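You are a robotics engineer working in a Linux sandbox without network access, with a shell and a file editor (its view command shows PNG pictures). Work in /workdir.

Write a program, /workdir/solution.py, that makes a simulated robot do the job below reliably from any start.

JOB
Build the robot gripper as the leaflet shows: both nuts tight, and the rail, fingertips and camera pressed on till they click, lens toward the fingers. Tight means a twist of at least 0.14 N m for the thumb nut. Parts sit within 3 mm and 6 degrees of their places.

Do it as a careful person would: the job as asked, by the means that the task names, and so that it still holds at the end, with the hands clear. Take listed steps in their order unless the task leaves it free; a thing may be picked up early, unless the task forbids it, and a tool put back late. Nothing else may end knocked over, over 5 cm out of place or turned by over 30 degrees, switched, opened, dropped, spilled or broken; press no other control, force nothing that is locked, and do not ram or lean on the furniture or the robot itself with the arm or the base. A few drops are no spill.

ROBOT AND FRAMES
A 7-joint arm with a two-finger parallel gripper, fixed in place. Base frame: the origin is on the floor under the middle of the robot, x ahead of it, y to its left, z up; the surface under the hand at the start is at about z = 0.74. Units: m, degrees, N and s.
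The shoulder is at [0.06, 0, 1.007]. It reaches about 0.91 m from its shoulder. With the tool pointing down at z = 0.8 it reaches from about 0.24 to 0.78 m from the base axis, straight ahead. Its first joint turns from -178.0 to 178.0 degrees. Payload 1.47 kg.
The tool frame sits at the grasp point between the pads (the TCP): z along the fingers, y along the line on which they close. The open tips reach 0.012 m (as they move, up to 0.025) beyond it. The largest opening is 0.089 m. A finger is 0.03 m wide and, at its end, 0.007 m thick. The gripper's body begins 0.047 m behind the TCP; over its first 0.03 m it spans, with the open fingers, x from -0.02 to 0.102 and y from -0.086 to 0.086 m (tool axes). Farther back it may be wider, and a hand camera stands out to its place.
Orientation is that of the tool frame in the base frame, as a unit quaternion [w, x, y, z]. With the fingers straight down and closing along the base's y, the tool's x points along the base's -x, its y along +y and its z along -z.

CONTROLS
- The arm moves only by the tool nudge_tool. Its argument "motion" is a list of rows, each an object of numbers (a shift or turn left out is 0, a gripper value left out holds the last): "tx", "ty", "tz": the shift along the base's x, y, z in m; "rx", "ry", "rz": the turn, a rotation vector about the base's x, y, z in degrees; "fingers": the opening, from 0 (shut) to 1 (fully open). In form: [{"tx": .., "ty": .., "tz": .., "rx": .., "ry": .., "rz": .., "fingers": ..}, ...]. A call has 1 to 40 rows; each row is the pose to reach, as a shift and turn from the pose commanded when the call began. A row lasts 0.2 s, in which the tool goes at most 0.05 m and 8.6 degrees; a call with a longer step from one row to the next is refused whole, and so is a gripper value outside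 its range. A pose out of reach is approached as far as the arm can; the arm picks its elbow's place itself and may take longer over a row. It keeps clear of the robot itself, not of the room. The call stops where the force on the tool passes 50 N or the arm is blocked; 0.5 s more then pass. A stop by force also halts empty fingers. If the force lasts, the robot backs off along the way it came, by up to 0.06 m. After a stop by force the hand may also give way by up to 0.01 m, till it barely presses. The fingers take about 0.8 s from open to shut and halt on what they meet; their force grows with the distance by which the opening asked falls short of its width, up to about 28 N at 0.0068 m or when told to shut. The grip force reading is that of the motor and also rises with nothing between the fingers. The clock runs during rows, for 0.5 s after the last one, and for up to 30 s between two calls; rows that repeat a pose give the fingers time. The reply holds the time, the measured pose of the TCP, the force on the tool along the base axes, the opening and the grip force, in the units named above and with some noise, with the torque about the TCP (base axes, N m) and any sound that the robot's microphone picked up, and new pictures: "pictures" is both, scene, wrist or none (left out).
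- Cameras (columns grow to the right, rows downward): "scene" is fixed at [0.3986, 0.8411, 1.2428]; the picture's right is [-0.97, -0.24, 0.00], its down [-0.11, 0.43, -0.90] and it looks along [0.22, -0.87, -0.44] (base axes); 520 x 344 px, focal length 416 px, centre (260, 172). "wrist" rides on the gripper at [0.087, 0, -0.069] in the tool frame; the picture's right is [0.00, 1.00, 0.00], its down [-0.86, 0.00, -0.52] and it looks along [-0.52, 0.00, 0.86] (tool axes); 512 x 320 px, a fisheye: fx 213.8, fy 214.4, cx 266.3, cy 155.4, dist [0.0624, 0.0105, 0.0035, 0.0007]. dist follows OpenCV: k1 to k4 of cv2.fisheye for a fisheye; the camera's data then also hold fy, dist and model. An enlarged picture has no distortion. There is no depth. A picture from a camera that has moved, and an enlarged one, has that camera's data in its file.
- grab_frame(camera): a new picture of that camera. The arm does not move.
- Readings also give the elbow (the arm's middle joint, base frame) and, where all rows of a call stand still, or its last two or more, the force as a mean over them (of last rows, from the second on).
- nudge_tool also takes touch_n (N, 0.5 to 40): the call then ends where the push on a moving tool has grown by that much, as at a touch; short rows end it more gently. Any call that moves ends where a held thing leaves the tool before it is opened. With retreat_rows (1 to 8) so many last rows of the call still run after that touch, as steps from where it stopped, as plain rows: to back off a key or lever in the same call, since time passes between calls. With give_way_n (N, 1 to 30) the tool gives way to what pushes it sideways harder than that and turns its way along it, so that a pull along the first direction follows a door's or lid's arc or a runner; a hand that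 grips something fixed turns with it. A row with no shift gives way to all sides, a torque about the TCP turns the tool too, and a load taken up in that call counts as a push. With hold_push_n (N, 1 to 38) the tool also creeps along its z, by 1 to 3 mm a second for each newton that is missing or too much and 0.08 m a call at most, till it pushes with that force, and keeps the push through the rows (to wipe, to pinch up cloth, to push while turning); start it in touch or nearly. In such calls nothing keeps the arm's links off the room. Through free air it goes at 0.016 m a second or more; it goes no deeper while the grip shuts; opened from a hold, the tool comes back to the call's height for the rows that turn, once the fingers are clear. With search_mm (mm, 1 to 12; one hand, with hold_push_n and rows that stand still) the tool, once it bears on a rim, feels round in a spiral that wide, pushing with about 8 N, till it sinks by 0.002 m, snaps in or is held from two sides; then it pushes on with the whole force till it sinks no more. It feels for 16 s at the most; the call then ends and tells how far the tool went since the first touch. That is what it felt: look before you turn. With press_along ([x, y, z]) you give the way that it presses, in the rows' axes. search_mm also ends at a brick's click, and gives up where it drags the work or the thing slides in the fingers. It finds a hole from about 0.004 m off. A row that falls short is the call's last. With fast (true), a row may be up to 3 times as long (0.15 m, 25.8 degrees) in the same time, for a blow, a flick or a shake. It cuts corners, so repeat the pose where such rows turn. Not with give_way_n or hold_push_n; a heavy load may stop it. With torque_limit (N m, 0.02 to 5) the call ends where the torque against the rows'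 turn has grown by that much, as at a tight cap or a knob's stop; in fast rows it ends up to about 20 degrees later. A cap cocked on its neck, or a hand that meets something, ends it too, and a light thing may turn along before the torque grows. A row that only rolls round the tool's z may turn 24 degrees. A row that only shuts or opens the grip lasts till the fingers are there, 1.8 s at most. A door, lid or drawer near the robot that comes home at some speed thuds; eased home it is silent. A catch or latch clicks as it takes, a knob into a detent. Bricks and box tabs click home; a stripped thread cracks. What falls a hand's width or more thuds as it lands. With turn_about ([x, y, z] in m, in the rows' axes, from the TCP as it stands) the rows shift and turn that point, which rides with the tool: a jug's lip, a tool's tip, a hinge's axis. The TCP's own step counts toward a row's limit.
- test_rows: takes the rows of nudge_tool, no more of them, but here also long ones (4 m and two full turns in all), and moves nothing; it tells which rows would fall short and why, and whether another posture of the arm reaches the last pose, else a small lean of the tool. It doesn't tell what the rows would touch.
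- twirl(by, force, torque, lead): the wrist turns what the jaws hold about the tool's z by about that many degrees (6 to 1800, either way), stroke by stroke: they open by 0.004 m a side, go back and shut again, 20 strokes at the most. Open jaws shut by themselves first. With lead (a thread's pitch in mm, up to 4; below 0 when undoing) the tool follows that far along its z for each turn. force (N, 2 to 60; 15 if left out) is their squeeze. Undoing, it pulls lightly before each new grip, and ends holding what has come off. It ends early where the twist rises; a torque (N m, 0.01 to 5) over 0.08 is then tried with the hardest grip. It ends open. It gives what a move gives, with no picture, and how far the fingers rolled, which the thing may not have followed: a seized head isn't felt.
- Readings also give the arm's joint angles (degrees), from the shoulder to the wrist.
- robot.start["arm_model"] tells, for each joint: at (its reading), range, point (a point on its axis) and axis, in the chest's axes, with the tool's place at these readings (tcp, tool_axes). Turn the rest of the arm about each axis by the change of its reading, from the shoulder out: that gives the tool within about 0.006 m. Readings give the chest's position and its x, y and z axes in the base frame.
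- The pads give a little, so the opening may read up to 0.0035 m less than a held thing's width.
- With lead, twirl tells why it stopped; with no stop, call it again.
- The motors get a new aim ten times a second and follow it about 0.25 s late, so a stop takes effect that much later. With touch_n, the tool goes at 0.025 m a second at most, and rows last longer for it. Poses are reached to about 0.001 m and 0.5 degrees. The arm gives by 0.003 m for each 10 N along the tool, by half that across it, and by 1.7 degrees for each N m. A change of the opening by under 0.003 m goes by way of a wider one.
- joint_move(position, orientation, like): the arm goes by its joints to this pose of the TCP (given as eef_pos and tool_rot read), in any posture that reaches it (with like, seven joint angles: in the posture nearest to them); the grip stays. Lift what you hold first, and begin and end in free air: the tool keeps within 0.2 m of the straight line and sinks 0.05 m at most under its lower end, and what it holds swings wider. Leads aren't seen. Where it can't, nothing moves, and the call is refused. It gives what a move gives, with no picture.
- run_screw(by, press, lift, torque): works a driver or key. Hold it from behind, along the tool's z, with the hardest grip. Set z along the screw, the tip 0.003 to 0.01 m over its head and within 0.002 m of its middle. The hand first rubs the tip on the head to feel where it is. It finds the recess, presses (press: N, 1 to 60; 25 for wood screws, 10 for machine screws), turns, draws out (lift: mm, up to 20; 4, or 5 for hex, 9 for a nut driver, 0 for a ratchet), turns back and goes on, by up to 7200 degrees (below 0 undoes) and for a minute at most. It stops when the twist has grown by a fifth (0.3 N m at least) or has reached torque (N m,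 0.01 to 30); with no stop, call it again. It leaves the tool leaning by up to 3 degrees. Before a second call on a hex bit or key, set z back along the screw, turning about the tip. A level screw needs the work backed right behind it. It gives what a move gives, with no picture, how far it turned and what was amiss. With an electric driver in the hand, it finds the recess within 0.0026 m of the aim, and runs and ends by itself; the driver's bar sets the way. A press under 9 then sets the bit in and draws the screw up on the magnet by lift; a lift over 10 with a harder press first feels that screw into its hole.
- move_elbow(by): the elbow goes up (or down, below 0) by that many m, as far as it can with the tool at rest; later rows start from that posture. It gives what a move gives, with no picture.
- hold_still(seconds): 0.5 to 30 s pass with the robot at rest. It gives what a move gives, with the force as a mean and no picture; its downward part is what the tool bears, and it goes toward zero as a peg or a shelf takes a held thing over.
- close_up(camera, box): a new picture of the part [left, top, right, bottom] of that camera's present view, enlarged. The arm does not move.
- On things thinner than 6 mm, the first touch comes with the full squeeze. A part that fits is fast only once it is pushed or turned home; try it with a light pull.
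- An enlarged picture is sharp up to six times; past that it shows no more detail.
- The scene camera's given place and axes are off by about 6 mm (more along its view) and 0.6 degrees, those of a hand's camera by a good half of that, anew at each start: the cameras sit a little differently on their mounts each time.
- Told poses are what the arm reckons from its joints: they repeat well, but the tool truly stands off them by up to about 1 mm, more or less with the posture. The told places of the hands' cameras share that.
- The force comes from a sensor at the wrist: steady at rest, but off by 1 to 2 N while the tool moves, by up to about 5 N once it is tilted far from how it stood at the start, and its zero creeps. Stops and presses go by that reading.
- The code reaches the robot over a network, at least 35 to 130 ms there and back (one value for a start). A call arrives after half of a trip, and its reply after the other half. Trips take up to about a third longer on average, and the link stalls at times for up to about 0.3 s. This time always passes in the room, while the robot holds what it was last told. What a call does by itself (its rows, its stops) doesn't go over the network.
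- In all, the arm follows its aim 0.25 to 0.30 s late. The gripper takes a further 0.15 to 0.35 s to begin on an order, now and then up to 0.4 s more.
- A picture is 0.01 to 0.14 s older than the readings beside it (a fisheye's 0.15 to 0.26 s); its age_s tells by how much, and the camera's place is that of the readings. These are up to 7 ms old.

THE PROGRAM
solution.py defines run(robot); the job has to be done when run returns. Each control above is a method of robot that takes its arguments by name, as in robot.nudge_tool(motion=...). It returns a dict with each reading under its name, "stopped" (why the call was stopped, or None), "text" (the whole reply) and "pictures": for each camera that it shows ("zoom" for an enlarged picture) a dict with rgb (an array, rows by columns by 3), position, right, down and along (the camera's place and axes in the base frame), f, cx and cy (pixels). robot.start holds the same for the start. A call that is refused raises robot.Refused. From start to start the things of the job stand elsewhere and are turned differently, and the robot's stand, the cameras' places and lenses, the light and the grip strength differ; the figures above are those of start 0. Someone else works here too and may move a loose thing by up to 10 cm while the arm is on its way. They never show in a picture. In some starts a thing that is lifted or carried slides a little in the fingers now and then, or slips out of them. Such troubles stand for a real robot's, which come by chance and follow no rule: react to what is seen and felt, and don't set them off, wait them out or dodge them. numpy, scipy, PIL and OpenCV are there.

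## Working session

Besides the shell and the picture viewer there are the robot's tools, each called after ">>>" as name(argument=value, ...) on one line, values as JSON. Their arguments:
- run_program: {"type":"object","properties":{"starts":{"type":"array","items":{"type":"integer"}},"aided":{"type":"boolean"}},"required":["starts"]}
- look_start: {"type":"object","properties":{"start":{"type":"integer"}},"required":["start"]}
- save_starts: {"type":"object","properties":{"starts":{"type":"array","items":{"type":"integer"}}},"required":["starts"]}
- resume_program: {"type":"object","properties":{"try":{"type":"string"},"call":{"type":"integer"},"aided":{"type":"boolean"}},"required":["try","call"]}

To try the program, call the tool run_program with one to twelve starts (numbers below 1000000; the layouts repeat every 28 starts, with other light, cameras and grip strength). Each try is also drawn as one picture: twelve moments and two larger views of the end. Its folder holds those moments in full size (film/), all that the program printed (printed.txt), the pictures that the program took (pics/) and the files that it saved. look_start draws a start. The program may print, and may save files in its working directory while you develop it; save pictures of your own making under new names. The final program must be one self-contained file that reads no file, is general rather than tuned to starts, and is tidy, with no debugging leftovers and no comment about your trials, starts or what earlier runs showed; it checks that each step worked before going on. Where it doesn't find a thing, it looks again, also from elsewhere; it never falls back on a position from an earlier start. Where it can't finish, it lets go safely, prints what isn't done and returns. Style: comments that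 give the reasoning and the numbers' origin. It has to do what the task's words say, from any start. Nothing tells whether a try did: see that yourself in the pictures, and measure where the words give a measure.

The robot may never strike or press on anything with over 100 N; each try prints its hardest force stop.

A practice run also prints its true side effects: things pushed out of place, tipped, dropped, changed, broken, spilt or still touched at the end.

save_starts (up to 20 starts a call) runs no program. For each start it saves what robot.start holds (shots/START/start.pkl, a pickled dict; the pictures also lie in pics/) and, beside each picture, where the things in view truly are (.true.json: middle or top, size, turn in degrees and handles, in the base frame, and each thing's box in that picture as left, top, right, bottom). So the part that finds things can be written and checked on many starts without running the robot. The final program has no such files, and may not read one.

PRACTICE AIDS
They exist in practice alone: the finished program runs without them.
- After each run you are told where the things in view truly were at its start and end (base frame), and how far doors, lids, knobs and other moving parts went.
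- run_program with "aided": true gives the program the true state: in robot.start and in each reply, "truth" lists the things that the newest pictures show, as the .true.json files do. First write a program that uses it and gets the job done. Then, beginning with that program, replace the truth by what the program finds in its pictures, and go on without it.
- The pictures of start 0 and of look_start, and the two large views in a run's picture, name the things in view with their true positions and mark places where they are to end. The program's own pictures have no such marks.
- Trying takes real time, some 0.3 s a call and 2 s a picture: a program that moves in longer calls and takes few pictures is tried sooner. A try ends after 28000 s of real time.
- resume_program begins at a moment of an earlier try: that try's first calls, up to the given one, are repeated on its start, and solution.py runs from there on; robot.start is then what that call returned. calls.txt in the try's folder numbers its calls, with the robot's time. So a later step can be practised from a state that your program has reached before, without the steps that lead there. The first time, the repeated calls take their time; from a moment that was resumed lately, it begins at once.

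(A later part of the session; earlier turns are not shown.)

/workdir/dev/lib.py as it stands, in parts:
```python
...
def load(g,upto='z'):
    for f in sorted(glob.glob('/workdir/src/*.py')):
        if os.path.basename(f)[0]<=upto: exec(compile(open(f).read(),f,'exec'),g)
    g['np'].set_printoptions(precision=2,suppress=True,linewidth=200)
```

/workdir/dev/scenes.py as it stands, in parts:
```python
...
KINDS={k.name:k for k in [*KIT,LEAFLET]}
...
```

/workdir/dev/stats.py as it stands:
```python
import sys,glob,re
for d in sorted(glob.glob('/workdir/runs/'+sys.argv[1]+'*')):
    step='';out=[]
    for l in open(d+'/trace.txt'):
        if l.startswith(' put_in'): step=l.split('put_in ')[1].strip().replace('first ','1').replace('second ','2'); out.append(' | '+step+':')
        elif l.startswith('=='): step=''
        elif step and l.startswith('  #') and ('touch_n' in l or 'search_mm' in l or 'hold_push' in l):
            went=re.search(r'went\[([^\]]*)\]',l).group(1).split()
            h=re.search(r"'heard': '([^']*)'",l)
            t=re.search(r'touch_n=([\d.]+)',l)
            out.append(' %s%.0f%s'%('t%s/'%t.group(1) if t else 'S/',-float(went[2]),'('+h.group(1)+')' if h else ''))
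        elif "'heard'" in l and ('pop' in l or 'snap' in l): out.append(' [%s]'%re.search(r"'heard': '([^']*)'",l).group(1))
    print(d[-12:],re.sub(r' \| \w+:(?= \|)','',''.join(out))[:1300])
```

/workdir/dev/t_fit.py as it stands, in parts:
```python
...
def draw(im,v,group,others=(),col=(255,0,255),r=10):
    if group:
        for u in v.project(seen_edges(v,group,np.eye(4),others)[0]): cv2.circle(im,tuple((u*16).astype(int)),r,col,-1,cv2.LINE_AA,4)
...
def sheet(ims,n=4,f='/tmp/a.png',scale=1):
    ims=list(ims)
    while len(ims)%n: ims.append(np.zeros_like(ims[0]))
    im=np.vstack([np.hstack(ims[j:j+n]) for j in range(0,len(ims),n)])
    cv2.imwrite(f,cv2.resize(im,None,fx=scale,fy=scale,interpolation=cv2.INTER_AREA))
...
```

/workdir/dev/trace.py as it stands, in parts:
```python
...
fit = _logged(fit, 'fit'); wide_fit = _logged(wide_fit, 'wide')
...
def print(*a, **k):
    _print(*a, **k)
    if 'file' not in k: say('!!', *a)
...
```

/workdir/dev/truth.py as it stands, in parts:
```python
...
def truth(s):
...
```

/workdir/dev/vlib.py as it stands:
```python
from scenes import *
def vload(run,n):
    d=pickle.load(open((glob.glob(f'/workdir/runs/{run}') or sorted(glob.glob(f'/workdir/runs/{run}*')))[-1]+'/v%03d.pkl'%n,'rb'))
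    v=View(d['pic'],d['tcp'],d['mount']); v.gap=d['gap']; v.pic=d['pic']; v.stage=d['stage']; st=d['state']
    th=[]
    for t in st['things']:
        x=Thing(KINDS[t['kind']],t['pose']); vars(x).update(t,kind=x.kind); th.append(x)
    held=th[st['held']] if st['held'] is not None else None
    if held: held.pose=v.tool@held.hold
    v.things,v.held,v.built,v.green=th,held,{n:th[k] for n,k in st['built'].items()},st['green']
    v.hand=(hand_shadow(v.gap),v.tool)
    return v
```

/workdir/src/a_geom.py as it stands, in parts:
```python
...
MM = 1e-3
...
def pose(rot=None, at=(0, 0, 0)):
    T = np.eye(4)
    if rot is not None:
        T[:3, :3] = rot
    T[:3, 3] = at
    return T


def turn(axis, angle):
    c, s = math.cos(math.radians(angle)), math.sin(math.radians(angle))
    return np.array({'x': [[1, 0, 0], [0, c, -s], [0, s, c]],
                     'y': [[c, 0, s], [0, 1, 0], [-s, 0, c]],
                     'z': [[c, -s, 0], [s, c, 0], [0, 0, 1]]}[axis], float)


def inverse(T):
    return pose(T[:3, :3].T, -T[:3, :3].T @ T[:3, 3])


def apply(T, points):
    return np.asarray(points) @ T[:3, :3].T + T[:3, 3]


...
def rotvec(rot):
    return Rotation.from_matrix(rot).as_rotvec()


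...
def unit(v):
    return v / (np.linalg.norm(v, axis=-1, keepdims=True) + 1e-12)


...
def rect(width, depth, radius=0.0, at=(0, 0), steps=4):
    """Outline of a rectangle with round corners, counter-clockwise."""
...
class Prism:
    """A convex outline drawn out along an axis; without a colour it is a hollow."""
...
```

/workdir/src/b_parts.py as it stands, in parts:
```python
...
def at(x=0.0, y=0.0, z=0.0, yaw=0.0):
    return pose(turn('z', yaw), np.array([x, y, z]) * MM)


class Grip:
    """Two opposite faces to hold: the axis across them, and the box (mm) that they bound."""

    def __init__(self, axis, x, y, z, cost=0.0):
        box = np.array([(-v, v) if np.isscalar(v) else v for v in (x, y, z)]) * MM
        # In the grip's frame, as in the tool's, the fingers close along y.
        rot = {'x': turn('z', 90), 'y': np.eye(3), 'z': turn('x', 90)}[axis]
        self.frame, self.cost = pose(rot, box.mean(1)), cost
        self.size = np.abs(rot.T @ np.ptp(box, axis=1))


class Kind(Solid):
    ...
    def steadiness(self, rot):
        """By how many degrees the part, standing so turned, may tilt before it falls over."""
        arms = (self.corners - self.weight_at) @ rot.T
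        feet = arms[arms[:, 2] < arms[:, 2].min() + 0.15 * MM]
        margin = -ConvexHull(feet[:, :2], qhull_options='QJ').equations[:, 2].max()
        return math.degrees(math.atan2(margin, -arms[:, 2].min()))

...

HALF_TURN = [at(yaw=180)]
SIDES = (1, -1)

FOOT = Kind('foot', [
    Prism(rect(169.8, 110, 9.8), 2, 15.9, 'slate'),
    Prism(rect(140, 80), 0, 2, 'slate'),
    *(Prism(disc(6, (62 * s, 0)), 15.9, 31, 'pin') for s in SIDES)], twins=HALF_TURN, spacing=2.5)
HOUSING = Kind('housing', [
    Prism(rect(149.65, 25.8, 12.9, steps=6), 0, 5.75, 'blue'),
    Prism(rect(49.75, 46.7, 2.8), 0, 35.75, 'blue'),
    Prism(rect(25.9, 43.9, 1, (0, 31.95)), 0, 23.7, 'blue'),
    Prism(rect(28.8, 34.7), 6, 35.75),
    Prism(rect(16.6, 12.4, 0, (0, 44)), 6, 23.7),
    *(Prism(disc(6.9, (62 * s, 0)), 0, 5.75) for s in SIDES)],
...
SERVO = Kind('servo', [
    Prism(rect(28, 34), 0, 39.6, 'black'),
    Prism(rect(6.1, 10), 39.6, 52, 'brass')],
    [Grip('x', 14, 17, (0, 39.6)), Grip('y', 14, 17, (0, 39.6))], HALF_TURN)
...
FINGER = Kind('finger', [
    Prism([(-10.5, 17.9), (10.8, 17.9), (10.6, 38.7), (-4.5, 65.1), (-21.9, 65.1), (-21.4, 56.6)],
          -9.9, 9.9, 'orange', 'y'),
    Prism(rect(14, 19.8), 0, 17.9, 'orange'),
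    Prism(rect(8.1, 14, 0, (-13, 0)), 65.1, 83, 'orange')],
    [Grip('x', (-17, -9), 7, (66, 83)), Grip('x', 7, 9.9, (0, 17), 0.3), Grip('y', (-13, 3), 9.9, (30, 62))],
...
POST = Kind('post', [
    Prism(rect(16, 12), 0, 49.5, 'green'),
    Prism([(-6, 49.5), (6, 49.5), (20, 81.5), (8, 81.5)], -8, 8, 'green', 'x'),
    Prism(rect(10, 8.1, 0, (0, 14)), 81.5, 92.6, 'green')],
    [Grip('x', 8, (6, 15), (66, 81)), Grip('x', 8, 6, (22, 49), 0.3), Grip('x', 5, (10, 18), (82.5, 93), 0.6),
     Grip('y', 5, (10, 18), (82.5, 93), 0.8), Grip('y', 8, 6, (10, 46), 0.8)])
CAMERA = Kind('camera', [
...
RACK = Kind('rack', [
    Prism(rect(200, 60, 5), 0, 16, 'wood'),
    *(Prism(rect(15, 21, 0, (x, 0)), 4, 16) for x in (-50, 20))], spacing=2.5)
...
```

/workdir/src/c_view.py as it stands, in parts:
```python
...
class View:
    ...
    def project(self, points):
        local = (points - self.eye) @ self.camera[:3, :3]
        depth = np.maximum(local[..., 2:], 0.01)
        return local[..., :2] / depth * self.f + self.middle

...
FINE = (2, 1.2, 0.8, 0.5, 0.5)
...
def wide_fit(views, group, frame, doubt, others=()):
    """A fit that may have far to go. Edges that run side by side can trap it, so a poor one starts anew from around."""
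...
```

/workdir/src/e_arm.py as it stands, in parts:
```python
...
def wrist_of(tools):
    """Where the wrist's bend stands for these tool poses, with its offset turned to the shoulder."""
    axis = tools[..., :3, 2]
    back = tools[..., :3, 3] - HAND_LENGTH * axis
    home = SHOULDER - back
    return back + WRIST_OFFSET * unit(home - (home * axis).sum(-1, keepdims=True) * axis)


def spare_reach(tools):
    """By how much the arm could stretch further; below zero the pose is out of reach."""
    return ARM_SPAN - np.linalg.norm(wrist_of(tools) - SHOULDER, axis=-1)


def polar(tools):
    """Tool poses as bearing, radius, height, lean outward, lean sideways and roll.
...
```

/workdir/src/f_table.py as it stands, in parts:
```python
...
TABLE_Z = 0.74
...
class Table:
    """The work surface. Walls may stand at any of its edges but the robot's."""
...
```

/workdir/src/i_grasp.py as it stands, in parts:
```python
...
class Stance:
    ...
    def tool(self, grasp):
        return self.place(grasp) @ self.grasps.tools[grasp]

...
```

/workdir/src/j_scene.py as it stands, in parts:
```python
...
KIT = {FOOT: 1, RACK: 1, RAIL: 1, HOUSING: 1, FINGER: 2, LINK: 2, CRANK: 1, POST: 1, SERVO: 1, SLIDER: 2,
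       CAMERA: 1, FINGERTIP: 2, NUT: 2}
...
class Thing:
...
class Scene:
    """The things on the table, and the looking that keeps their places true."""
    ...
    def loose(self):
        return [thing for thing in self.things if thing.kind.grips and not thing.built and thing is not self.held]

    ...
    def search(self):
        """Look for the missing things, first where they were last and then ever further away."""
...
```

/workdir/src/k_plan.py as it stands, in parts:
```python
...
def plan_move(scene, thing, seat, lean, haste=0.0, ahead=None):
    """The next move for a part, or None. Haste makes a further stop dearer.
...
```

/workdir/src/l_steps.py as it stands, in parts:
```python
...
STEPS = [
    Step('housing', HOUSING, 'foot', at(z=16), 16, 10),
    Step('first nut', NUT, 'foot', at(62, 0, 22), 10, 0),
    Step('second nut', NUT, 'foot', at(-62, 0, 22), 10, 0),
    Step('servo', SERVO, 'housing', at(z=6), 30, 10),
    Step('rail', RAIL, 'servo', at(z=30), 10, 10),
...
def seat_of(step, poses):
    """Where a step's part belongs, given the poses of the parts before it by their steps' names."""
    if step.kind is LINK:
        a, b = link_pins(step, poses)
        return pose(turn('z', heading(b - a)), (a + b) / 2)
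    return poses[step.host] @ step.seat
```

View /tmp/a.png

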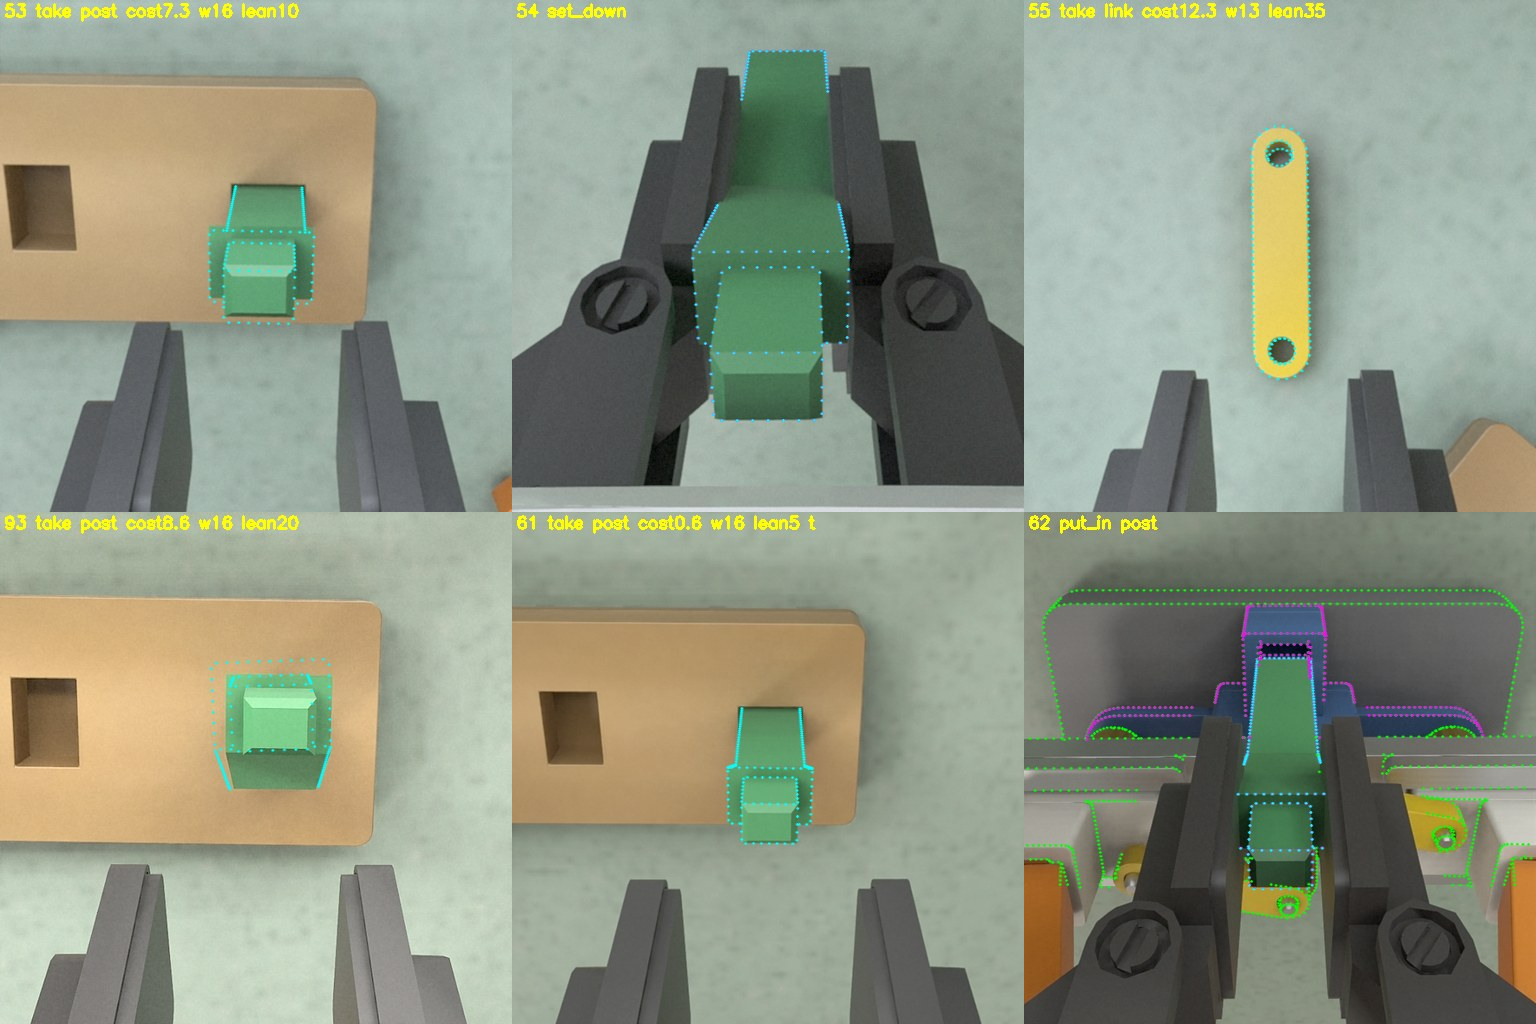

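```bash
cd /workdir; for s in 0 2 6 8 11 26; do echo "# $s"; grep -B2 -A7 'left the fingers' runs/016_start$s/trace.txt | grep -E 'left the tool|!!|detect' | sed -E 's/ +/ /g; s/F\[.*gap/gap/; s/STOP //; s/the held thing left the tool/LEFT/' | cut -c1-150; done; grep -B8 -A3 'met something' runs/016_start6/trace.txt | sed -E 's/ +/ /g' | cut -c1-150 | head -30; grep -A4 'not where it was' runs/016_start26/trace.txt | cut -c1-130
```

```text
# 0
# 2
 #124 t529 31r d[ 33.9 324. 90.8] -> went[ 36.9 135.4 37.9] z804.6 gap0.0 row 15: LEFT
!! At the first link: the link left the fingers.
 detect(1 scans): new ['link r0.58 z744 up[-0. 0. 1.]']; missing []
 #242 t773 14r d[274.8 40.2 124.1] -> went[126.8 16.9 133.4] z907.7 gap0.0 row 9: LEFT
!! At the camera: the camera left the fingers.
 detect(1 scans): new ['camera r0.39 z755 up[-0. -1. -0.]']; missing []
# 6
 #147 t561 12r d[-102.5 138.6 75.2] -> went[-85.3 121.2 81. ] z859.9 gap0.0 row 11: LEFT
!! At the first slider: the slider left the fingers.
 detect(1 scans): new ['slider r0.52 z754 up[ 0. -0. 1.]']; missing []
 #254 t767 19r d[ 102. -126.8 159.4] -> went[ 41.2 -35.2 61.8] z834.4 gap0.0 row 8: LEFT
!! At the second finger: the finger left the fingers.
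 detect(1 scans): new ['finger r0.43 z750 up[-0. 1. -0.]']; missing []
# 8
# 11
 #67 t289 13r d[ -66.4 -217.4 39.8] -> went[ -66.7 -219. 48. ] z815.5 gap0.0 row 13: LEFT
!! At the second nut: the nut left the fingers.
 detect(1 scans): new ['nut r0.35 z750 up[-0.8 0.1 0.6]']; missing []
!! At the second nut: the nut is not where it was.
 #119 t542 16r d[-101.9 -434.9 83.8] -> went[ -44.9 -350.6 68.3] z836.2 gap0.0 row 13: LEFT
!! At the crank: the crank left the fingers.
 detect(1 scans): new ['crank r0.62 z750 up[ 0. -0. 1.]']; missing []
 #535 t1327 12r d[ -88.8 -124.9 165.3] -> went[-55.3 -86.1 153.3] z930.0 gap0.0 row 9: LEFT
!! At the second fingertip: the fingertip left the fingers.
 detect(1 scans): new ['fingertip r0.49 z752 up[0. 1. 0.]']; missing []
# 26
 #127 t550 14r d[ 12.7 -395.9 83.8] -> went[ 38.8 -174.9 42. ] z808.5 gap0.0 row 8: LEFT
!! At the crank: the crank left the fingers.
 detect(1 scans): new ['crank r0.57 z750 up[-0. 0. 1.]']; missing []
 #233 t753 31r d[-86.2 248.3 13.6] -> went[-74.7 229.2 14.8] z787.8 gap0.0 row 29: LEFT
!! At the second finger: the finger left the fingers.
 detect(1 scans): new ['finger r0.56 z750 up[0. 1. 0.]']; missing []
!! At the second finger: the finger does not go in.
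== second finger try 6 (call 303) cpu 47
 put_aside 
 set_down 
 #304 t884 23r d[ 66. -139.7 -84.6] -> went[ 65.5 -140.3 -84.9] z840.5 F[-1.1 -0.2 -0.3] gap7.9
 fit v82 finger: share 0.85 n37 d[1.2 0.4 0. ] r[-0.7 1. -1.1]
 wide v82 finger: share 0.92 n43 d[ 4.7 0.8 -3.2] r[-0.7 1. -2.3]
 #306 t886 12r d[ -0.4 1. -16.3] touch_n=3 -> went[-0.7 1.5 -4.6] z835.9 F[-0.8 0.1 0.8] gap7.9 STOP row 8: touch
!! While setting a part down: the finger met something where it was to be set down.
 set_down 
 #307 t888 move_elbow by=0.2 -> went[ 0.2 0. -0.1] z835.8 F[-1.1 0. 0.2] gap7.9 {'out of reach, approached as far as the arm can': 'row 1'}
 j [-25.9, -7.6, 77.9, 151.0, -63.2, 43.6, 135.5] [0.02, -0.09, 0.11]
!! At the servo: the servo is not where it was.
== servo  try 1 (call 73) cpu 43
  #74 t448 7r d[-93.6  -1.6 126.4] f1.00  -> went[-93.9  -2.9 126.3] z978.1 F[ 0.4  0.2 -0.4] gap88.8
  detect(1 scans): new ['servo r0.73 z766 up[ 0. -0.  1.]']; missing ['rail']
  #76 t450 4r d[ 9.1 57.  -0. ] f1.00  -> went[ 9.3 58.1  0.4] z978.5 F[ 0.5  0.  -0.3] gap88.8
--
!! At the rail: the rail is not where it was.
== rail  try 2 (call 107) cpu 51
  #108 t513 move_elbow by=0.2 -> went[ 0.3  0.  -0.4] z880.9 F[ 0.9 -0.2 -1.1] gap55.2 {'out of reach, approached as far as the ar
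     j [53.8, -51.0, -82.1, 168.5, 11.8, -9.4, -78.3] [0.06, -0.03, 0.06]
  #109 t516 10r d[17.4  7.1 97.1] f1.00  -> went[17.3  7.1 97.6] z978.5 F[ 0.1  0.  -0.3] gap88.8
```

```bash
cd /workdir; cat > dev/holds.py <<'E'
import sys,glob,re,numpy as np
P=re.compile(r'(fit|wide) v(\d+) (\w+): share ([\d.]+) n(\d+) d\[([^\]]*)\] r\[([^\]]*)\]')
n=0
for d in sorted(glob.glob('/workdir/runs/'+sys.argv[1]+'*')):
    L=open(d+'/trace.txt').read().split('\n'); first=False
    for a,b in zip(L,L[1:]):
        if a.startswith(' take'): first=True
        A,B=P.search(a),P.search(b)
        if A and B and A[1]=='fit' and B[1]=='wide' and A[2]==B[2] and A[3]==B[3] and first:
            first=False; n+=1
            f=lambda s:np.array(s.split(),float)
            if abs(f(A[6])[0])>1.0 or abs(f(A[7])[1])>1.6 or float(B[4])>float(A[4])+.04 or float(A[4])<.8:
                print(d[-7:],'v'+A[2],A[3],'firm',A[4],'n'+A[5],f(A[6]),f(A[7]),' slid',B[4],f(B[6]),f(B[7]))
print(n)
E
python dev/holds.py 016
```

```text
_start0 v21 nut firm 0.88 n63 [-0.6 -0.   0.1] [ 0.   0.8 -0. ]  slid 0.97 [-1.7  0.   1.1] [-0.1  0.3 -0. ]
_start0 v33 crank firm 0.80 n124 [ 1.5 -0.3  0.1] [ 0.4  0.4 -0.5]  slid 0.90 [ 0.7 -0.2  1. ] [ 0.9  1.  -0.5]
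start11 v22 nut firm 0.64 n55 [ 0.4 -0.   0.1] [-0.   0.1 -0. ]  slid 0.66 [-2.1 -0.1  3.3] [ 0.  -1.2  0. ]
start11 v37 rail firm 0.85 n289 [1.2 0.  0.2] [ 0.1 -0.1  0. ]  slid 0.92 [1.1 0.  0.5] [ 0.2 -0.3  0. ]
start11 v71 finger firm 0.82 n115 [-0.5 -0.  -0.2] [-0.3  1.6  0.1]  slid 0.89 [ 0.9 -0.  -1.7] [-0.3  0.8  0.1]
start11 v78 finger firm 0.72 n102 [ 0.4  0.1 -0. ] [ 0.1  1.2 -0.2]  slid 0.90 [-0.   0.1  5.3] [-0.1  2.6 -0.6]
start11 v83 finger firm 0.73 n147 [ 0.7 -0.2 -0. ] [-0.3  0.9  0. ]  slid 0.82 [ 0.6 -0.2  1.6] [-0.7  2.4  0.1]
start11 v88 fingertip firm 0.57 n33 [-0.9 -0.2 -0.1] [ 0.1  2.2 -0. ]  slid 0.90 [ 4.8  1.1 -5.5] [0.7 3.1 0.7]
start11 v121 fingertip firm 0.58 n34 [ 1.9  0.1 -0. ] [-0.1 -0.8  0.2]  slid 1.00 [ 3.8  0.  -0.1] [0.4 4.2 0.8]
start11 v124 fingertip firm 1.00 n58 [ 3.4 -0.1 -0.2] [-0.2  3.2  0.4]  slid 1.00 [ 3.7 -0.1 -0.6] [-0.1  3.   0.5]
_start2 v14 nut firm 0.89 n67 [0.4 0.  0.2] [0.  1.2 0. ]  slid 0.95 [-0.8  0.1  1.5] [-0.2  0.9  0.2]
_start2 v20 nut firm 0.87 n56 [0.4 0.  0.1] [0.  1.1 0. ]  slid 0.93 [-0.6  0.   1.2] [ 0.   0.8 -0. ]
_start2 v32 crank firm 0.44 n61 [-0.1 -0.3 -0. ] [ 0.  -0.7 -0.7]  slid 0.74 [ 2.  -0.4  3.8] [ 1.1 -1.9 -1.4]
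_start2 v51 finger firm 0.75 n89 [ 0.5  0.3 -0.1] [-0.2  0.   0.1]  slid 0.91 [ 2.8 -0.2 -3.2] [-0.2 -0.5  1.4]
_start2 v57 finger firm 0.59 n32 [-0.7 -0.2 -0.1] [0.  3.1 0.4]  slid 0.82 [ 0.4 -0.1 -1.5] [ 0.1  3.5 -0.1]
_start2 v64 fingertip firm 0.80 n43 [ 2.  -0.1  0.1] [-0.1  2.   0.2]  slid 1.00 [ 0.7 -0.   1.8] [0.1 2.8 0.5]
_start2 v75 camera firm 0.69 n93 [ 0.9  0.  -0.1] [ 0.  -2.5 -0. ]  slid 0.86 [-0.5  0.   1.9] [ 0.1 -4.8 -0. ]
_start2 v77 camera firm 0.73 n84 [-0.2 -0.   0.1] [-0.1 -0.6  0. ]  slid 0.97 [-1.7  0.4  1.9] [-0.2  0.1 -0. ]
start26 v23 nut firm 0.91 n59 [0.2 0.  0.1] [-0.   0.1  0. ]  slid 0.99 [-0.7  0.   1.1] [ 0.  -0.1  0. ]
start26 v38 rail firm 0.65 n126 [-0.5  0.1  0.1] [-0.1  0.7 -0.2]  slid 0.76 [-2.2  0.1  2.3] [-0.   1.9 -0.3]
start26 v68 finger firm 0.87 n123 [0.3 0.1 0.1] [ 0.3  0.4 -0.1]  slid 0.93 [-0.7  0.   1.1] [ 0.3  0.9 -0.1]
_start6 v19 nut firm 0.65 n40 [0.4 0.  0.1] [ 0.   0.9 -0. ]  slid 0.98 [-2.2 -0.1  2.8] [0.  0.5 0.1]
_start6 v27 servo firm 0.86 n97 [ 0.3 -0.   0.1] [ 0. -4.  0.]  slid 0.86 [ 0.3 -0.  -0. ] [ 0.  -4.4  0.1]
_start6 v38 rail firm 0.34 n116 [ 0.  -0.1 -0. ] [0. 0. 0.]  slid 0.92 [0.4 0.1 6.1] [-0.1 -0.2 -0. ]
_start6 v49 slider firm 0.85 n126 [-0.8 -0.  -0. ] [-0.1 -0.4  0.4]  slid 0.91 [-0.4  0.  -0.5] [-0.1 -0.9  0.5]
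_start6 v58 finger firm 0.52 n77 [0.8 0.3 0.1] [ 0.1 -1.8 -0.5]  slid 0.81 [-4.1 -0.6  0.4] [-0.5 -0.8 -0.6]
_start6 v68 finger firm 0.76 n37 [0.5 0.  0.1] [ 0.2 -0.  -0.5]  slid 0.85 [-2.2  0.   2.7] [ 0.5 -0.3  0.3]
_start6 v73 finger firm 0.78 n38 [ 0.6 -0.1  0.1] [ 0.3 -0.  -0.6]  slid 0.84 [-1.2  0.   1.9] [ 0.6 -0.2  0.2]
_start6 v76 finger firm 0.79 n36 [0.1 0.1 0.1] [ 0.2 -0.  -0.7]  slid 0.81 [-1.8  0.1  2. ] [ 0.3 -0.2  0. ]
_start6 v84 finger firm 0.88 n104 [-0.3 -0.1 -0.1] [ 0.  -0.3  0.2]  slid 0.97 [ 0.7 -0.4 -1.1] [-0.4 -0.6 -0.5]
_start8 v15 nut firm 0.86 n65 [-0.2  0.   0. ] [-0.   0.5 -0. ]  slid 0.94 [-0.7  0.   0.5] [ 0.   0.6 -0.1]
_start8 v21 nut firm 0.89 n71 [-0.1 -0.   0.1] [ 0.1  0.8 -0.1]  slid 0.98 [-1.2  0.   1.2] [ 0.2  0.9 -0.1]
_start8 v51 finger firm 0.96 n38 [-1.1  0.1  0. ] [0.2 0.8 0.4]  slid 0.97 [-4.3  0.5  3.2] [ 0.3 -0.7  0.8]
139
```

```bash
cd /workdir; sed -n '246,249p' runs/016_start26/calls.txt | cut -c1-300; grep -A1 -E '#2[5-9][0-9] .*move_elbow' runs/016_start26/trace.txt | grep ' j ' | head -3; cd dev; python - <<'E'
from vlib import *
d=pickle.load(open('/workdir/runs/016_start26/state246.pkl','rb'))
sc=Scene.__new__(Scene); sc.table=Table.__new__(Table); vars(sc.table).update(d['table']); sc.held=None; sc.blocked=[]
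sc.cells=np.array(list(itertools.product(np.arange(0, 1.05, 0.02), np.arange(-1, 1, 0.02), [TABLE_Z])))
sc.things=[]
for t in d['things']:
    x=Thing(KINDS[t['kind']],t['pose']); vars(x).update(t,kind=x.kind); sc.things.append(x)
poses={n:sc.things[k].pose for n,k in d['built'].items()}
th=[t for t in sc.loose() if t.kind is FINGER][0]; st=STEPS[11]
m=plan_move(sc,th,seat_of(st,poses),st.lean,2)
T=m.tool@at(z=-55); print(polar(T),T[:3,3],spare_reach(T),spare_reach(m.tool),wrist_of(T))
S=pickle.load(open('/workdir/shots/26/start.pkl','rb')); print(S['arm_model'])
E
```

```text
246 774.1 s nudge_tool
247 777.2 s nudge_tool
248 778.2 s nudge_tool
249 779.7 s nudge_tool
[ -8.21   0.55   0.81 -40.    -0.54   0.77] [ 0.61 -0.08  0.81] -0.003910393735900186 0.03299692123407916 [ 0.71 -0.09  1.05]
{'at': [-72.19, -26.84, -0.15, 137.86, -0.09, 69.0, 107.67], 'range': [[-175.0, 175.0], [-116.0, 118.0], [-175.0, 175.0], [-3.0, 181.0], [-175.0, 175.0], [-95.0, 178.0], [-175.0, 175.0]], 'point': [[0.06, 0.0, 0.0], [0.06, 0.0, 0.0], [0.0195, 0.126, 0.2614], [0.0337, 0.0813, 0.2851], [0.1393, -0.2498, 0.2346], [0.1393, -0.2498, 0.2346], [0.1624, -0.3221, 0.1376]], 'axis': [[0.0, 0.0, 1.0], [0.9521, 0.3059, 0.0], [-0.1381, 0.4299, 0.8923], [0.9528, 0.3037, 0.0012], [0.2839, -0.8892, -0.3587], [0.9526, 0.3042, -0.0003], [-0.0004, 0.0003, -1.0]], 'slides': [False, False, False, False, False, False, False], 'tcp': [0.1623, -0.3221, -0.0122], 'tool_axes': [[-1.0, -0.0008, 0.0004], [-0.0008, 1.0, 0.0003], [-0.0004, 0.0003, -1.0]]}
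```

```bash
cd /workdir/dev; python - <<'E'
from vlib import *
def crop(run,n,pt,half=55):
    v=vload(run,n); im=img(v.pic); x,y=pt
    return cv2.resize(im[max(0,y-half):y+half,max(0,x-half):x+half],(380,380),interpolation=cv2.INTER_CUBIC)
sheet([crop('016_start11',60,(232,390)),crop('016_start11',60,(285,120)),crop('016_start11',69,(228,370)),crop('016_start11',69,(290,370),60)],4)
E
```

```text
(no output)
```

View /tmp/a.png

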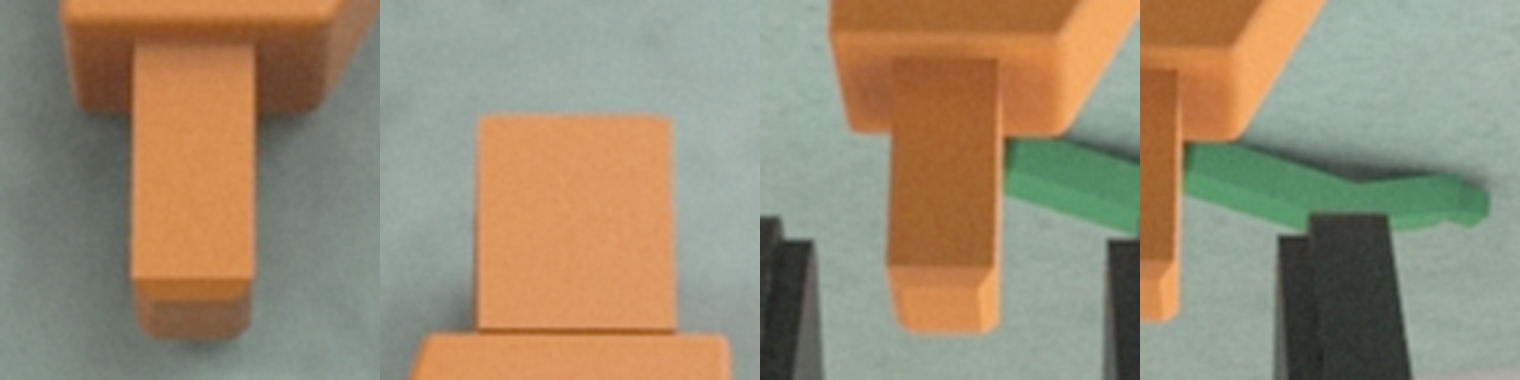

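```bash
cd /workdir
python - <<'E'
import re
def sub(f,a,b,n=1):
    s=open(f).read(); assert s.count(a)>=1,(f,a); open(f,'w').write(s.replace(a,b) if n==0 else s.replace(a,b,n))
f='src/b_parts.py'
sub(f,'''    """Two opposite faces to hold: the axis across them, and the box (mm) that they bound."""

    def __init__(self, axis, x, y, z, cost=0.0):
        box = np.array([(-v, v) if np.isscalar(v) else v for v in (x, y, z)]) * MM
        # In the grip's frame, as in the tool's, the fingers close along y.
        rot = {'x': turn('z', 90), 'y': np.eye(3), 'z': turn('x', 90)}[axis]
        self.frame, self.cost = pose(rot, box.mean(1)), cost
''','''    """Two opposite faces to hold: the axis across them, and the box (mm) that they bound, slanted about x."""

    def __init__(self, axis, x, y, z, cost=0.0, slant=0.0):
        box = np.array([(-v, v) if np.isscalar(v) else v for v in (x, y, z)]) * MM
        # In the grip's frame, as in the tool's, the fingers close along y.
        rot = {'x': turn('z', 90), 'y': np.eye(3), 'z': turn('x', 90)}[axis]
        self.frame, self.cost = pose(turn('x', slant) @ rot, box.mean(1)), cost
''')
sub(f,'''HALF_TURN = [at(yaw=180)]
SIDES = (1, -1)
''','''HALF_TURN = [at(yaw=180)]
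SIDES = (1, -1)


def peg(width, depth, middle, low, high, colour, chamfer=1.2):
    """An upright peg, and the four hollows that chamfer its end."""
    prisms = [Prism(rect(width, depth, 0, middle), low, high, colour)]
    for (axis, size, centre), s in itertools.product(zip('yx', (width, depth), middle), SIDES):
        side = centre + s * size / 2
        prisms.append(Prism([(side, high - chamfer), (side, high), (side - s * chamfer, high)][::s], -25, 25, axis=axis))
    return prisms

''')
sub(f,"    Prism(rect(6.1, 10), 39.6, 52, 'brass')],","    *peg(6.1, 10, (0, 0), 39.6, 53.2, 'brass')],")
sub(f,"    Prism(rect(8.1, 14, 0, (-13, 0)), 65.1, 83, 'orange')],","    *peg(8.1, 14, (-13, 0), 65.1, 84, 'orange')],")
sub(f,"    Prism(rect(10, 8.1, 0, (0, 14)), 81.5, 92.6, 'green')],","    *peg(10, 8.1, (0, 14), 81.5, 93.8, 'green')],")
sub(f,"Grip('y', 8, 6, (10, 46), 0.8)])","Grip('y', 8, 6, (10, 46), 0.8),\n     Grip('y', 8, (1.5, 12.5), (51, 80), 0.8, slant=-23.6)])")
E
cd dev; python - <<'E'
from vlib import *
for k in KIT:
    if k.grips: print(k.name,len(k.points),[(tuple(np.round(r[2,:3],2)),round(k.steadiness(r[:3,:3]))) for r in k.rests].__repr__().replace('np.float64',''))
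for run,n,kind,doubt in (('016_start6',93,POST,(3,3,.02,2,2,3)),('016_start8',61,POST,(3,3,.02,2,2,3)),('016_start11',53,POST,(3,3,.02,2,2,3)),('016_start2',67,POST,(3,3,.02,2,2,3)),('016_start11',60,FINGER,(4,4,.02,.02,.02,5)),('016_start0',52,FINGER,(4,4,.02,.02,.02,5)),('016_start0',26,SERVO,(4,4,.02,.02,.02,5))):
    v=vload(run,n); th=min([t for t in v.things if t.kind is kind],key=lambda t:np.linalg.norm(t.middle-v.tool[:3,3]))
    fr=pose(th.pose[:3,:3] if kind is POST else None,th.middle)
    r=wide_fit([v],[(kind,th.pose)],fr,doubt,[v.hand]+[(t.kind,t.pose) for t in v.things if t is not th]); D=inverse(fr)@r.motion@fr
    print(run,n,kind.name,'%.2f %d'%r[1:],D[:3,3]*1e3,np.degrees(rotvec(D[:3,:3])))
E
```

```text
rail 966 [(((0.0), (0.0), (1.0)), 76), (((0.0), (1.0), (0.0)), 14), (((1.0), (0.0), (0.0)), 4), (((-0.0), (0.0), (-1.0)), 68)]
housing 1508 [(((0.0), (0.0), (1.0)), 67), (((0.0), (1.0), (0.0)), 23), (((-0.0), (-1.0), (0.0)), 13), (((-0.61), (-0.8), (0.0)), 8), (((0.61), (-0.8), (0.0)), 8), (((-0.0), (0.0), (-1.0)), 36)]
finger 490 [(((0.0), (1.0), (0.0)), 49), (((-0.92), (0.0), (-0.4)), 20), (((0.0), (0.0), (1.0)), 3), (((-0.0), (-1.0), (0.0)), 50), (((0.97), (0.0), (0.25)), 40)]
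link 498 [(((0.0), (0.0), (1.0)), 58), (((-0.0), (-1.0), (0.0)), 29)]
crank 664 [(((0.0), (0.0), (1.0)), 60), (((1.0), (0.0), (0.0)), 26), (((0.85), (0.0), (-0.52)), 6), (((-0.0), (0.0), (-1.0)), 9)]
post 394 [(((0.0), (0.0), (1.0)), 3), (((-0.0), (-0.99), (0.17)), 39), (((0.0), (1.0), (0.0)), 32), (((1.0), (0.0), (0.0)), 50), (((-1.0), (0.0), (0.0)), 50)]
servo 366 [(((0.0), (0.0), (1.0)), 34), (((-1.0), (0.0), (0.0)), 51), (((0.0), (1.0), (0.0)), 39), (((-0.0), (0.0), (-1.0)), 5)]
slider 914 [(((0.0), (0.0), (1.0)), 54), (((0.47), (0.0), (-0.88)), 4), (((-1.0), (0.0), (0.0)), 28), (((0.0), (1.0), (0.0)), 35), (((-0.0), (-1.0), (0.0)), 36), (((-0.0), (0.0), (-1.0)), 25)]
camera 776 [(((0.0), (0.0), (1.0)), 36), (((0.0), (0.83), (0.55)), 9), (((-1.0), (0.0), (0.0)), 20), (((1.0), (0.0), (0.0)), 19), (((-0.0), (-1.0), (0.0)), 49), (((0.0), (1.0), (0.0)), 22), (((-0.0), (0.0), (-1.0)), 38)]
fingertip 652 [(((0.0), (0.0), (1.0)), 27), (((1.0), (0.0), (0.0)), 47), (((0.0), (1.0), (0.0)), 29), (((-0.0), (0.0), (-1.0)), 32)]
nut 536 [(((0.0), (0.0), (1.0)), 47), (((-0.61), (-0.79), (-0.0)), 7), (((-0.0), (0.0), (-1.0)), 61), (((-0.81), (0.11), (0.58)), 6)]
016_start6 93 post 0.39 47 [ 0.14  1.4  -0.  ] [-5.09  1.45  0.81]
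016_start8 61 post 0.99 124 [-0.09  0.07 -0.  ] [-0.12  0.07 -0.61]
016_start11 53 post 0.91 111 [ 0.03  2.46 -0.  ] [ 1.26  0.18 -1.2 ]
016_start2 67 post 0.71 117 [-0.95  0.34 -0.  ] [-0.73  0.14  0.59]
016_start11 60 finger 0.66 146 [ 1.71 -1.02  0.  ] [-0.   -0.   -0.21]
016_start0 52 finger 0.70 154 [-1.08  0.67  0.  ] [0.   0.   0.19]
016_start0 26 servo 1.00 190 [-0.65 -0.09  0.  ] [ 0.01 -0.   -0.09]
```

```bash
cd /workdir/dev; grep 'wide v60 \|wide v52 ' ../runs/016_start11/trace.txt ../runs/016_start0/trace.txt | grep finger; python - <<'E'
from vlib import *
ims=[]
for run,n,kind,doubt in (('016_start6',93,POST,(3,3,.02,2,2,3)),('016_start2',67,POST,(3,3,.02,2,2,3)),('016_start11',60,FINGER,(4,4,.02,.02,.02,5))):
    v=vload(run,n); th=min([t for t in v.things if t.kind is kind],key=lambda t:np.linalg.norm(t.middle-v.tool[:3,3]))
    fr=pose(th.pose[:3,:3] if kind is POST else None,th.middle); oth=[v.hand]+[(t.kind,t.pose) for t in v.things if t is not th]
    r=wide_fit([v],[(kind,th.pose)],fr,doubt,oth)
    im=img(v.pic); draw(im,v,[(kind,r.motion@th.pose)],oth,r=6)
    if kind is POST:
        rk=[t for t in v.things if t.kind is RACK][0]; draw(im,v,[(RACK,rk.pose)],[v.hand],(0,255,255),6); print(apply(inverse(rk.pose),th.pose[:3,3])*1e3, np.degrees(rotvec((inverse(rk.pose)@th.pose)[:3,:3])))
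    c=v.project(th.middle).astype(int); h=130 if kind is POST else 200; c=np.clip(c,h,512-h)
    ims.append(cv2.resize(im[c[1]-h:c[1]+h,c[0]-h:c[0]+h],(520,520),interpolation=cv2.INTER_CUBIC))
sheet(ims,3)
print([t for t in truth(6) if 'post' in t['name']])
E
```

```text
../runs/016_start11/trace.txt:  wide v60 finger: share 0.70 n150 d[-0.2  2.   0. ] r[ 0.  -0.  -0.2]
../runs/016_start0/trace.txt:  wide v52 finger: share 0.72 n154 d[-0.2  1.3  0. ] r[ 0.  -0.   0.2]
../runs/016_start0/trace.txt:  wide v60 fingertip: share 1.00 n79 d[-0.3  0.   0.5] r[0.4 0.2 0.6]
[71.56  0.71 15.99] [0.   0.   2.55]
[75.5  0.4  4. ] [-0.    0.   -0.83]
[{'name': 'camera post', 'centre': [0.744, 0.407, 0.791], 'size': [0.016, 0.026, 0.094], 'yaw': -49.0, 'tilt': 0, 'foot_top_z': [0.744, 0.838], 'box': [234, 120, 246, 152]}]
```

View /tmp/a.png

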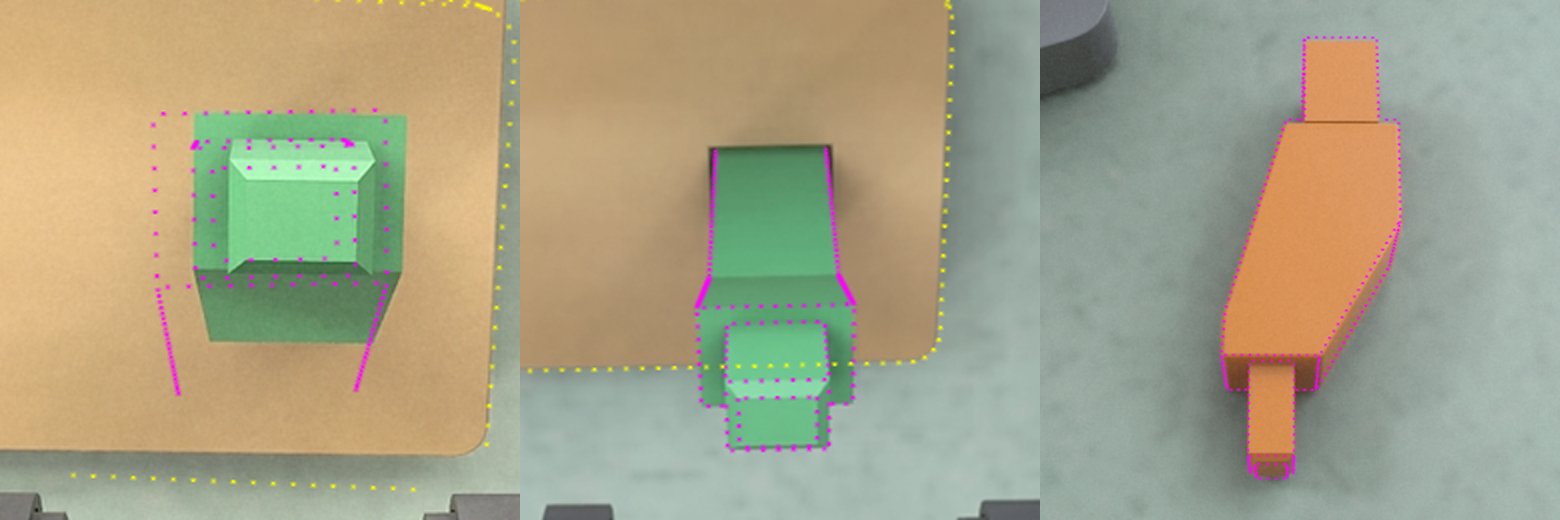

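```bash
cd /workdir/dev; cat > t_free.py <<'E'
from vlib import *
for run in sys.argv[1:]:
    L=open(f'/workdir/runs/{run}/trace.txt').read()
    for m in list(re.finditer(r' take (\w+) cost\S+ w\d+ lean(\d+).*\n(?:.*\n){1,3}?  wide v(\d+) \1: share ([\d.]+)',L))[:24]:
        if m[1]=='finger' or int(m[2])>=30:
            v=vload(run,int(m[3])); kind=KINDS[m[1]]; th=min([t for t in v.things if t.kind is kind and not t.built],key=lambda t:np.linalg.norm(t.middle-v.tool[:3,3]))
            r=wide_fit([v],[(kind,th.pose)],pose(at=th.middle),(4,4,.02,.02,.02,5),[v.hand]); T=r.motion@th.pose; c=apply(T,kind.centre)
            r2=fit([v],[(kind,T)],pose(at=c),(5,5,5,.02,.02,1),(2,2,*FINE,.5,.5),[v.hand])
            print(run[-7:],m[1],'lean',m[2],'view angle %.0f'%np.degrees(np.arccos(unit(v.eye-c)[2])),'dist %.0f'%(1e3*np.linalg.norm(v.eye-c)),'share %.2f -> %.2f dz %.1f'%(r.share,r2.share,(apply(r2.motion,c)-c)[2]*1e3))
E
python t_free.py 016_start0 016_start2 016_start6 016_start8 016_start11 016_start26 | head -40
```

```text
_start0 crank lean 50 view angle 20 dist 170 share 0.90 -> 0.89 dz 0.9
_start0 finger lean 40 view angle 72 dist 200 share 0.83 -> 0.89 dz -0.5
_start0 finger lean 50 view angle 28 dist 184 share 0.70 -> 0.72 dz 0.8
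_start2 finger lean 55 view angle 32 dist 200 share 0.76 -> 0.75 dz 0.6
_start2 finger lean 0 view angle 26 dist 204 share 0.85 -> 0.87 dz -1.9
_start2 finger lean 0 view angle 17 dist 155 share 0.76 -> 0.68 dz 0.6
_start2 finger lean 40 view angle 73 dist 215 share 0.86 -> 0.82 dz -0.5
_start2 camera lean 35 view angle 66 dist 178 share 0.98 -> 0.98 dz 0.1
_start6 servo lean 40 view angle 15 dist 165 share 0.71 -> 0.71 dz 1.3
_start6 finger lean 55 view angle 31 dist 185 share 0.77 -> 0.77 dz -0.1
_start6 finger lean 0 view angle 44 dist 188 share 0.89 -> 0.90 dz -0.7
_start6 finger lean 40 view angle 74 dist 198 share 0.75 -> 0.81 dz -1.4
_start6 finger lean 40 view angle 73 dist 196 share 0.71 -> 0.80 dz -1.0
_start6 finger lean 40 view angle 74 dist 200 share 0.79 -> 0.79 dz -0.4
_start6 finger lean 40 view angle 73 dist 199 share 0.78 -> 0.79 dz -0.3
_start6 finger lean 40 view angle 74 dist 199 share 0.79 -> 0.79 dz -0.3
_start6 finger lean 0 view angle 27 dist 191 share 0.88 -> 0.93 dz -0.8
_start8 finger lean 55 view angle 33 dist 188 share 0.74 -> 0.74 dz 0.9
_start8 finger lean 0 view angle 43 dist 189 share 0.87 -> 0.87 dz -0.3
_start8 finger lean 40 view angle 72 dist 200 share 0.84 -> 0.85 dz -0.4
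start11 nut lean 35 view angle 4 dist 184 share 0.79 -> 0.63 dz -4.7
start11 nut lean 54 view angle 20 dist 181 share 0.52 -> 0.64 dz -4.4
start11 link lean 35 view angle 7 dist 187 share 0.99 -> 1.00 dz -1.6
start11 finger lean 45 view angle 25 dist 196 share 0.66 -> 0.67 dz 2.0
start11 finger lean 55 view angle 33 dist 200 share 0.85 -> 0.84 dz 2.1
start11 finger lean 1 view angle 31 dist 184 share 0.79 -> 0.94 dz 1.9
start11 finger lean 1 view angle 31 dist 183 share 0.90 -> 0.92 dz 1.0
start11 finger lean 1 view angle 31 dist 182 share 0.93 -> 0.95 dz 1.0
start11 finger lean 0 view angle 17 dist 157 share 0.73 -> 0.73 dz 0.9
start11 finger lean 50 view angle 28 dist 198 share 0.75 -> 0.75 dz 0.7
start26 rail lean 45 view angle 15 dist 184 share 0.59 -> 0.59 dz -0.1
start26 rail lean 55 view angle 24 dist 183 share 0.12 -> 0.12 dz 0.1
start26 finger lean 55 view angle 33 dist 200 share 0.75 -> 0.81 dz 0.4
start26 finger lean 0 view angle 30 dist 183 share 0.90 -> 0.93 dz -1.4
start26 finger lean 5 view angle 37 dist 202 share 0.83 -> 0.81 dz -1.4
start26 finger lean 0 view angle 42 dist 201 share 0.86 -> 0.84 dz -1.0
```

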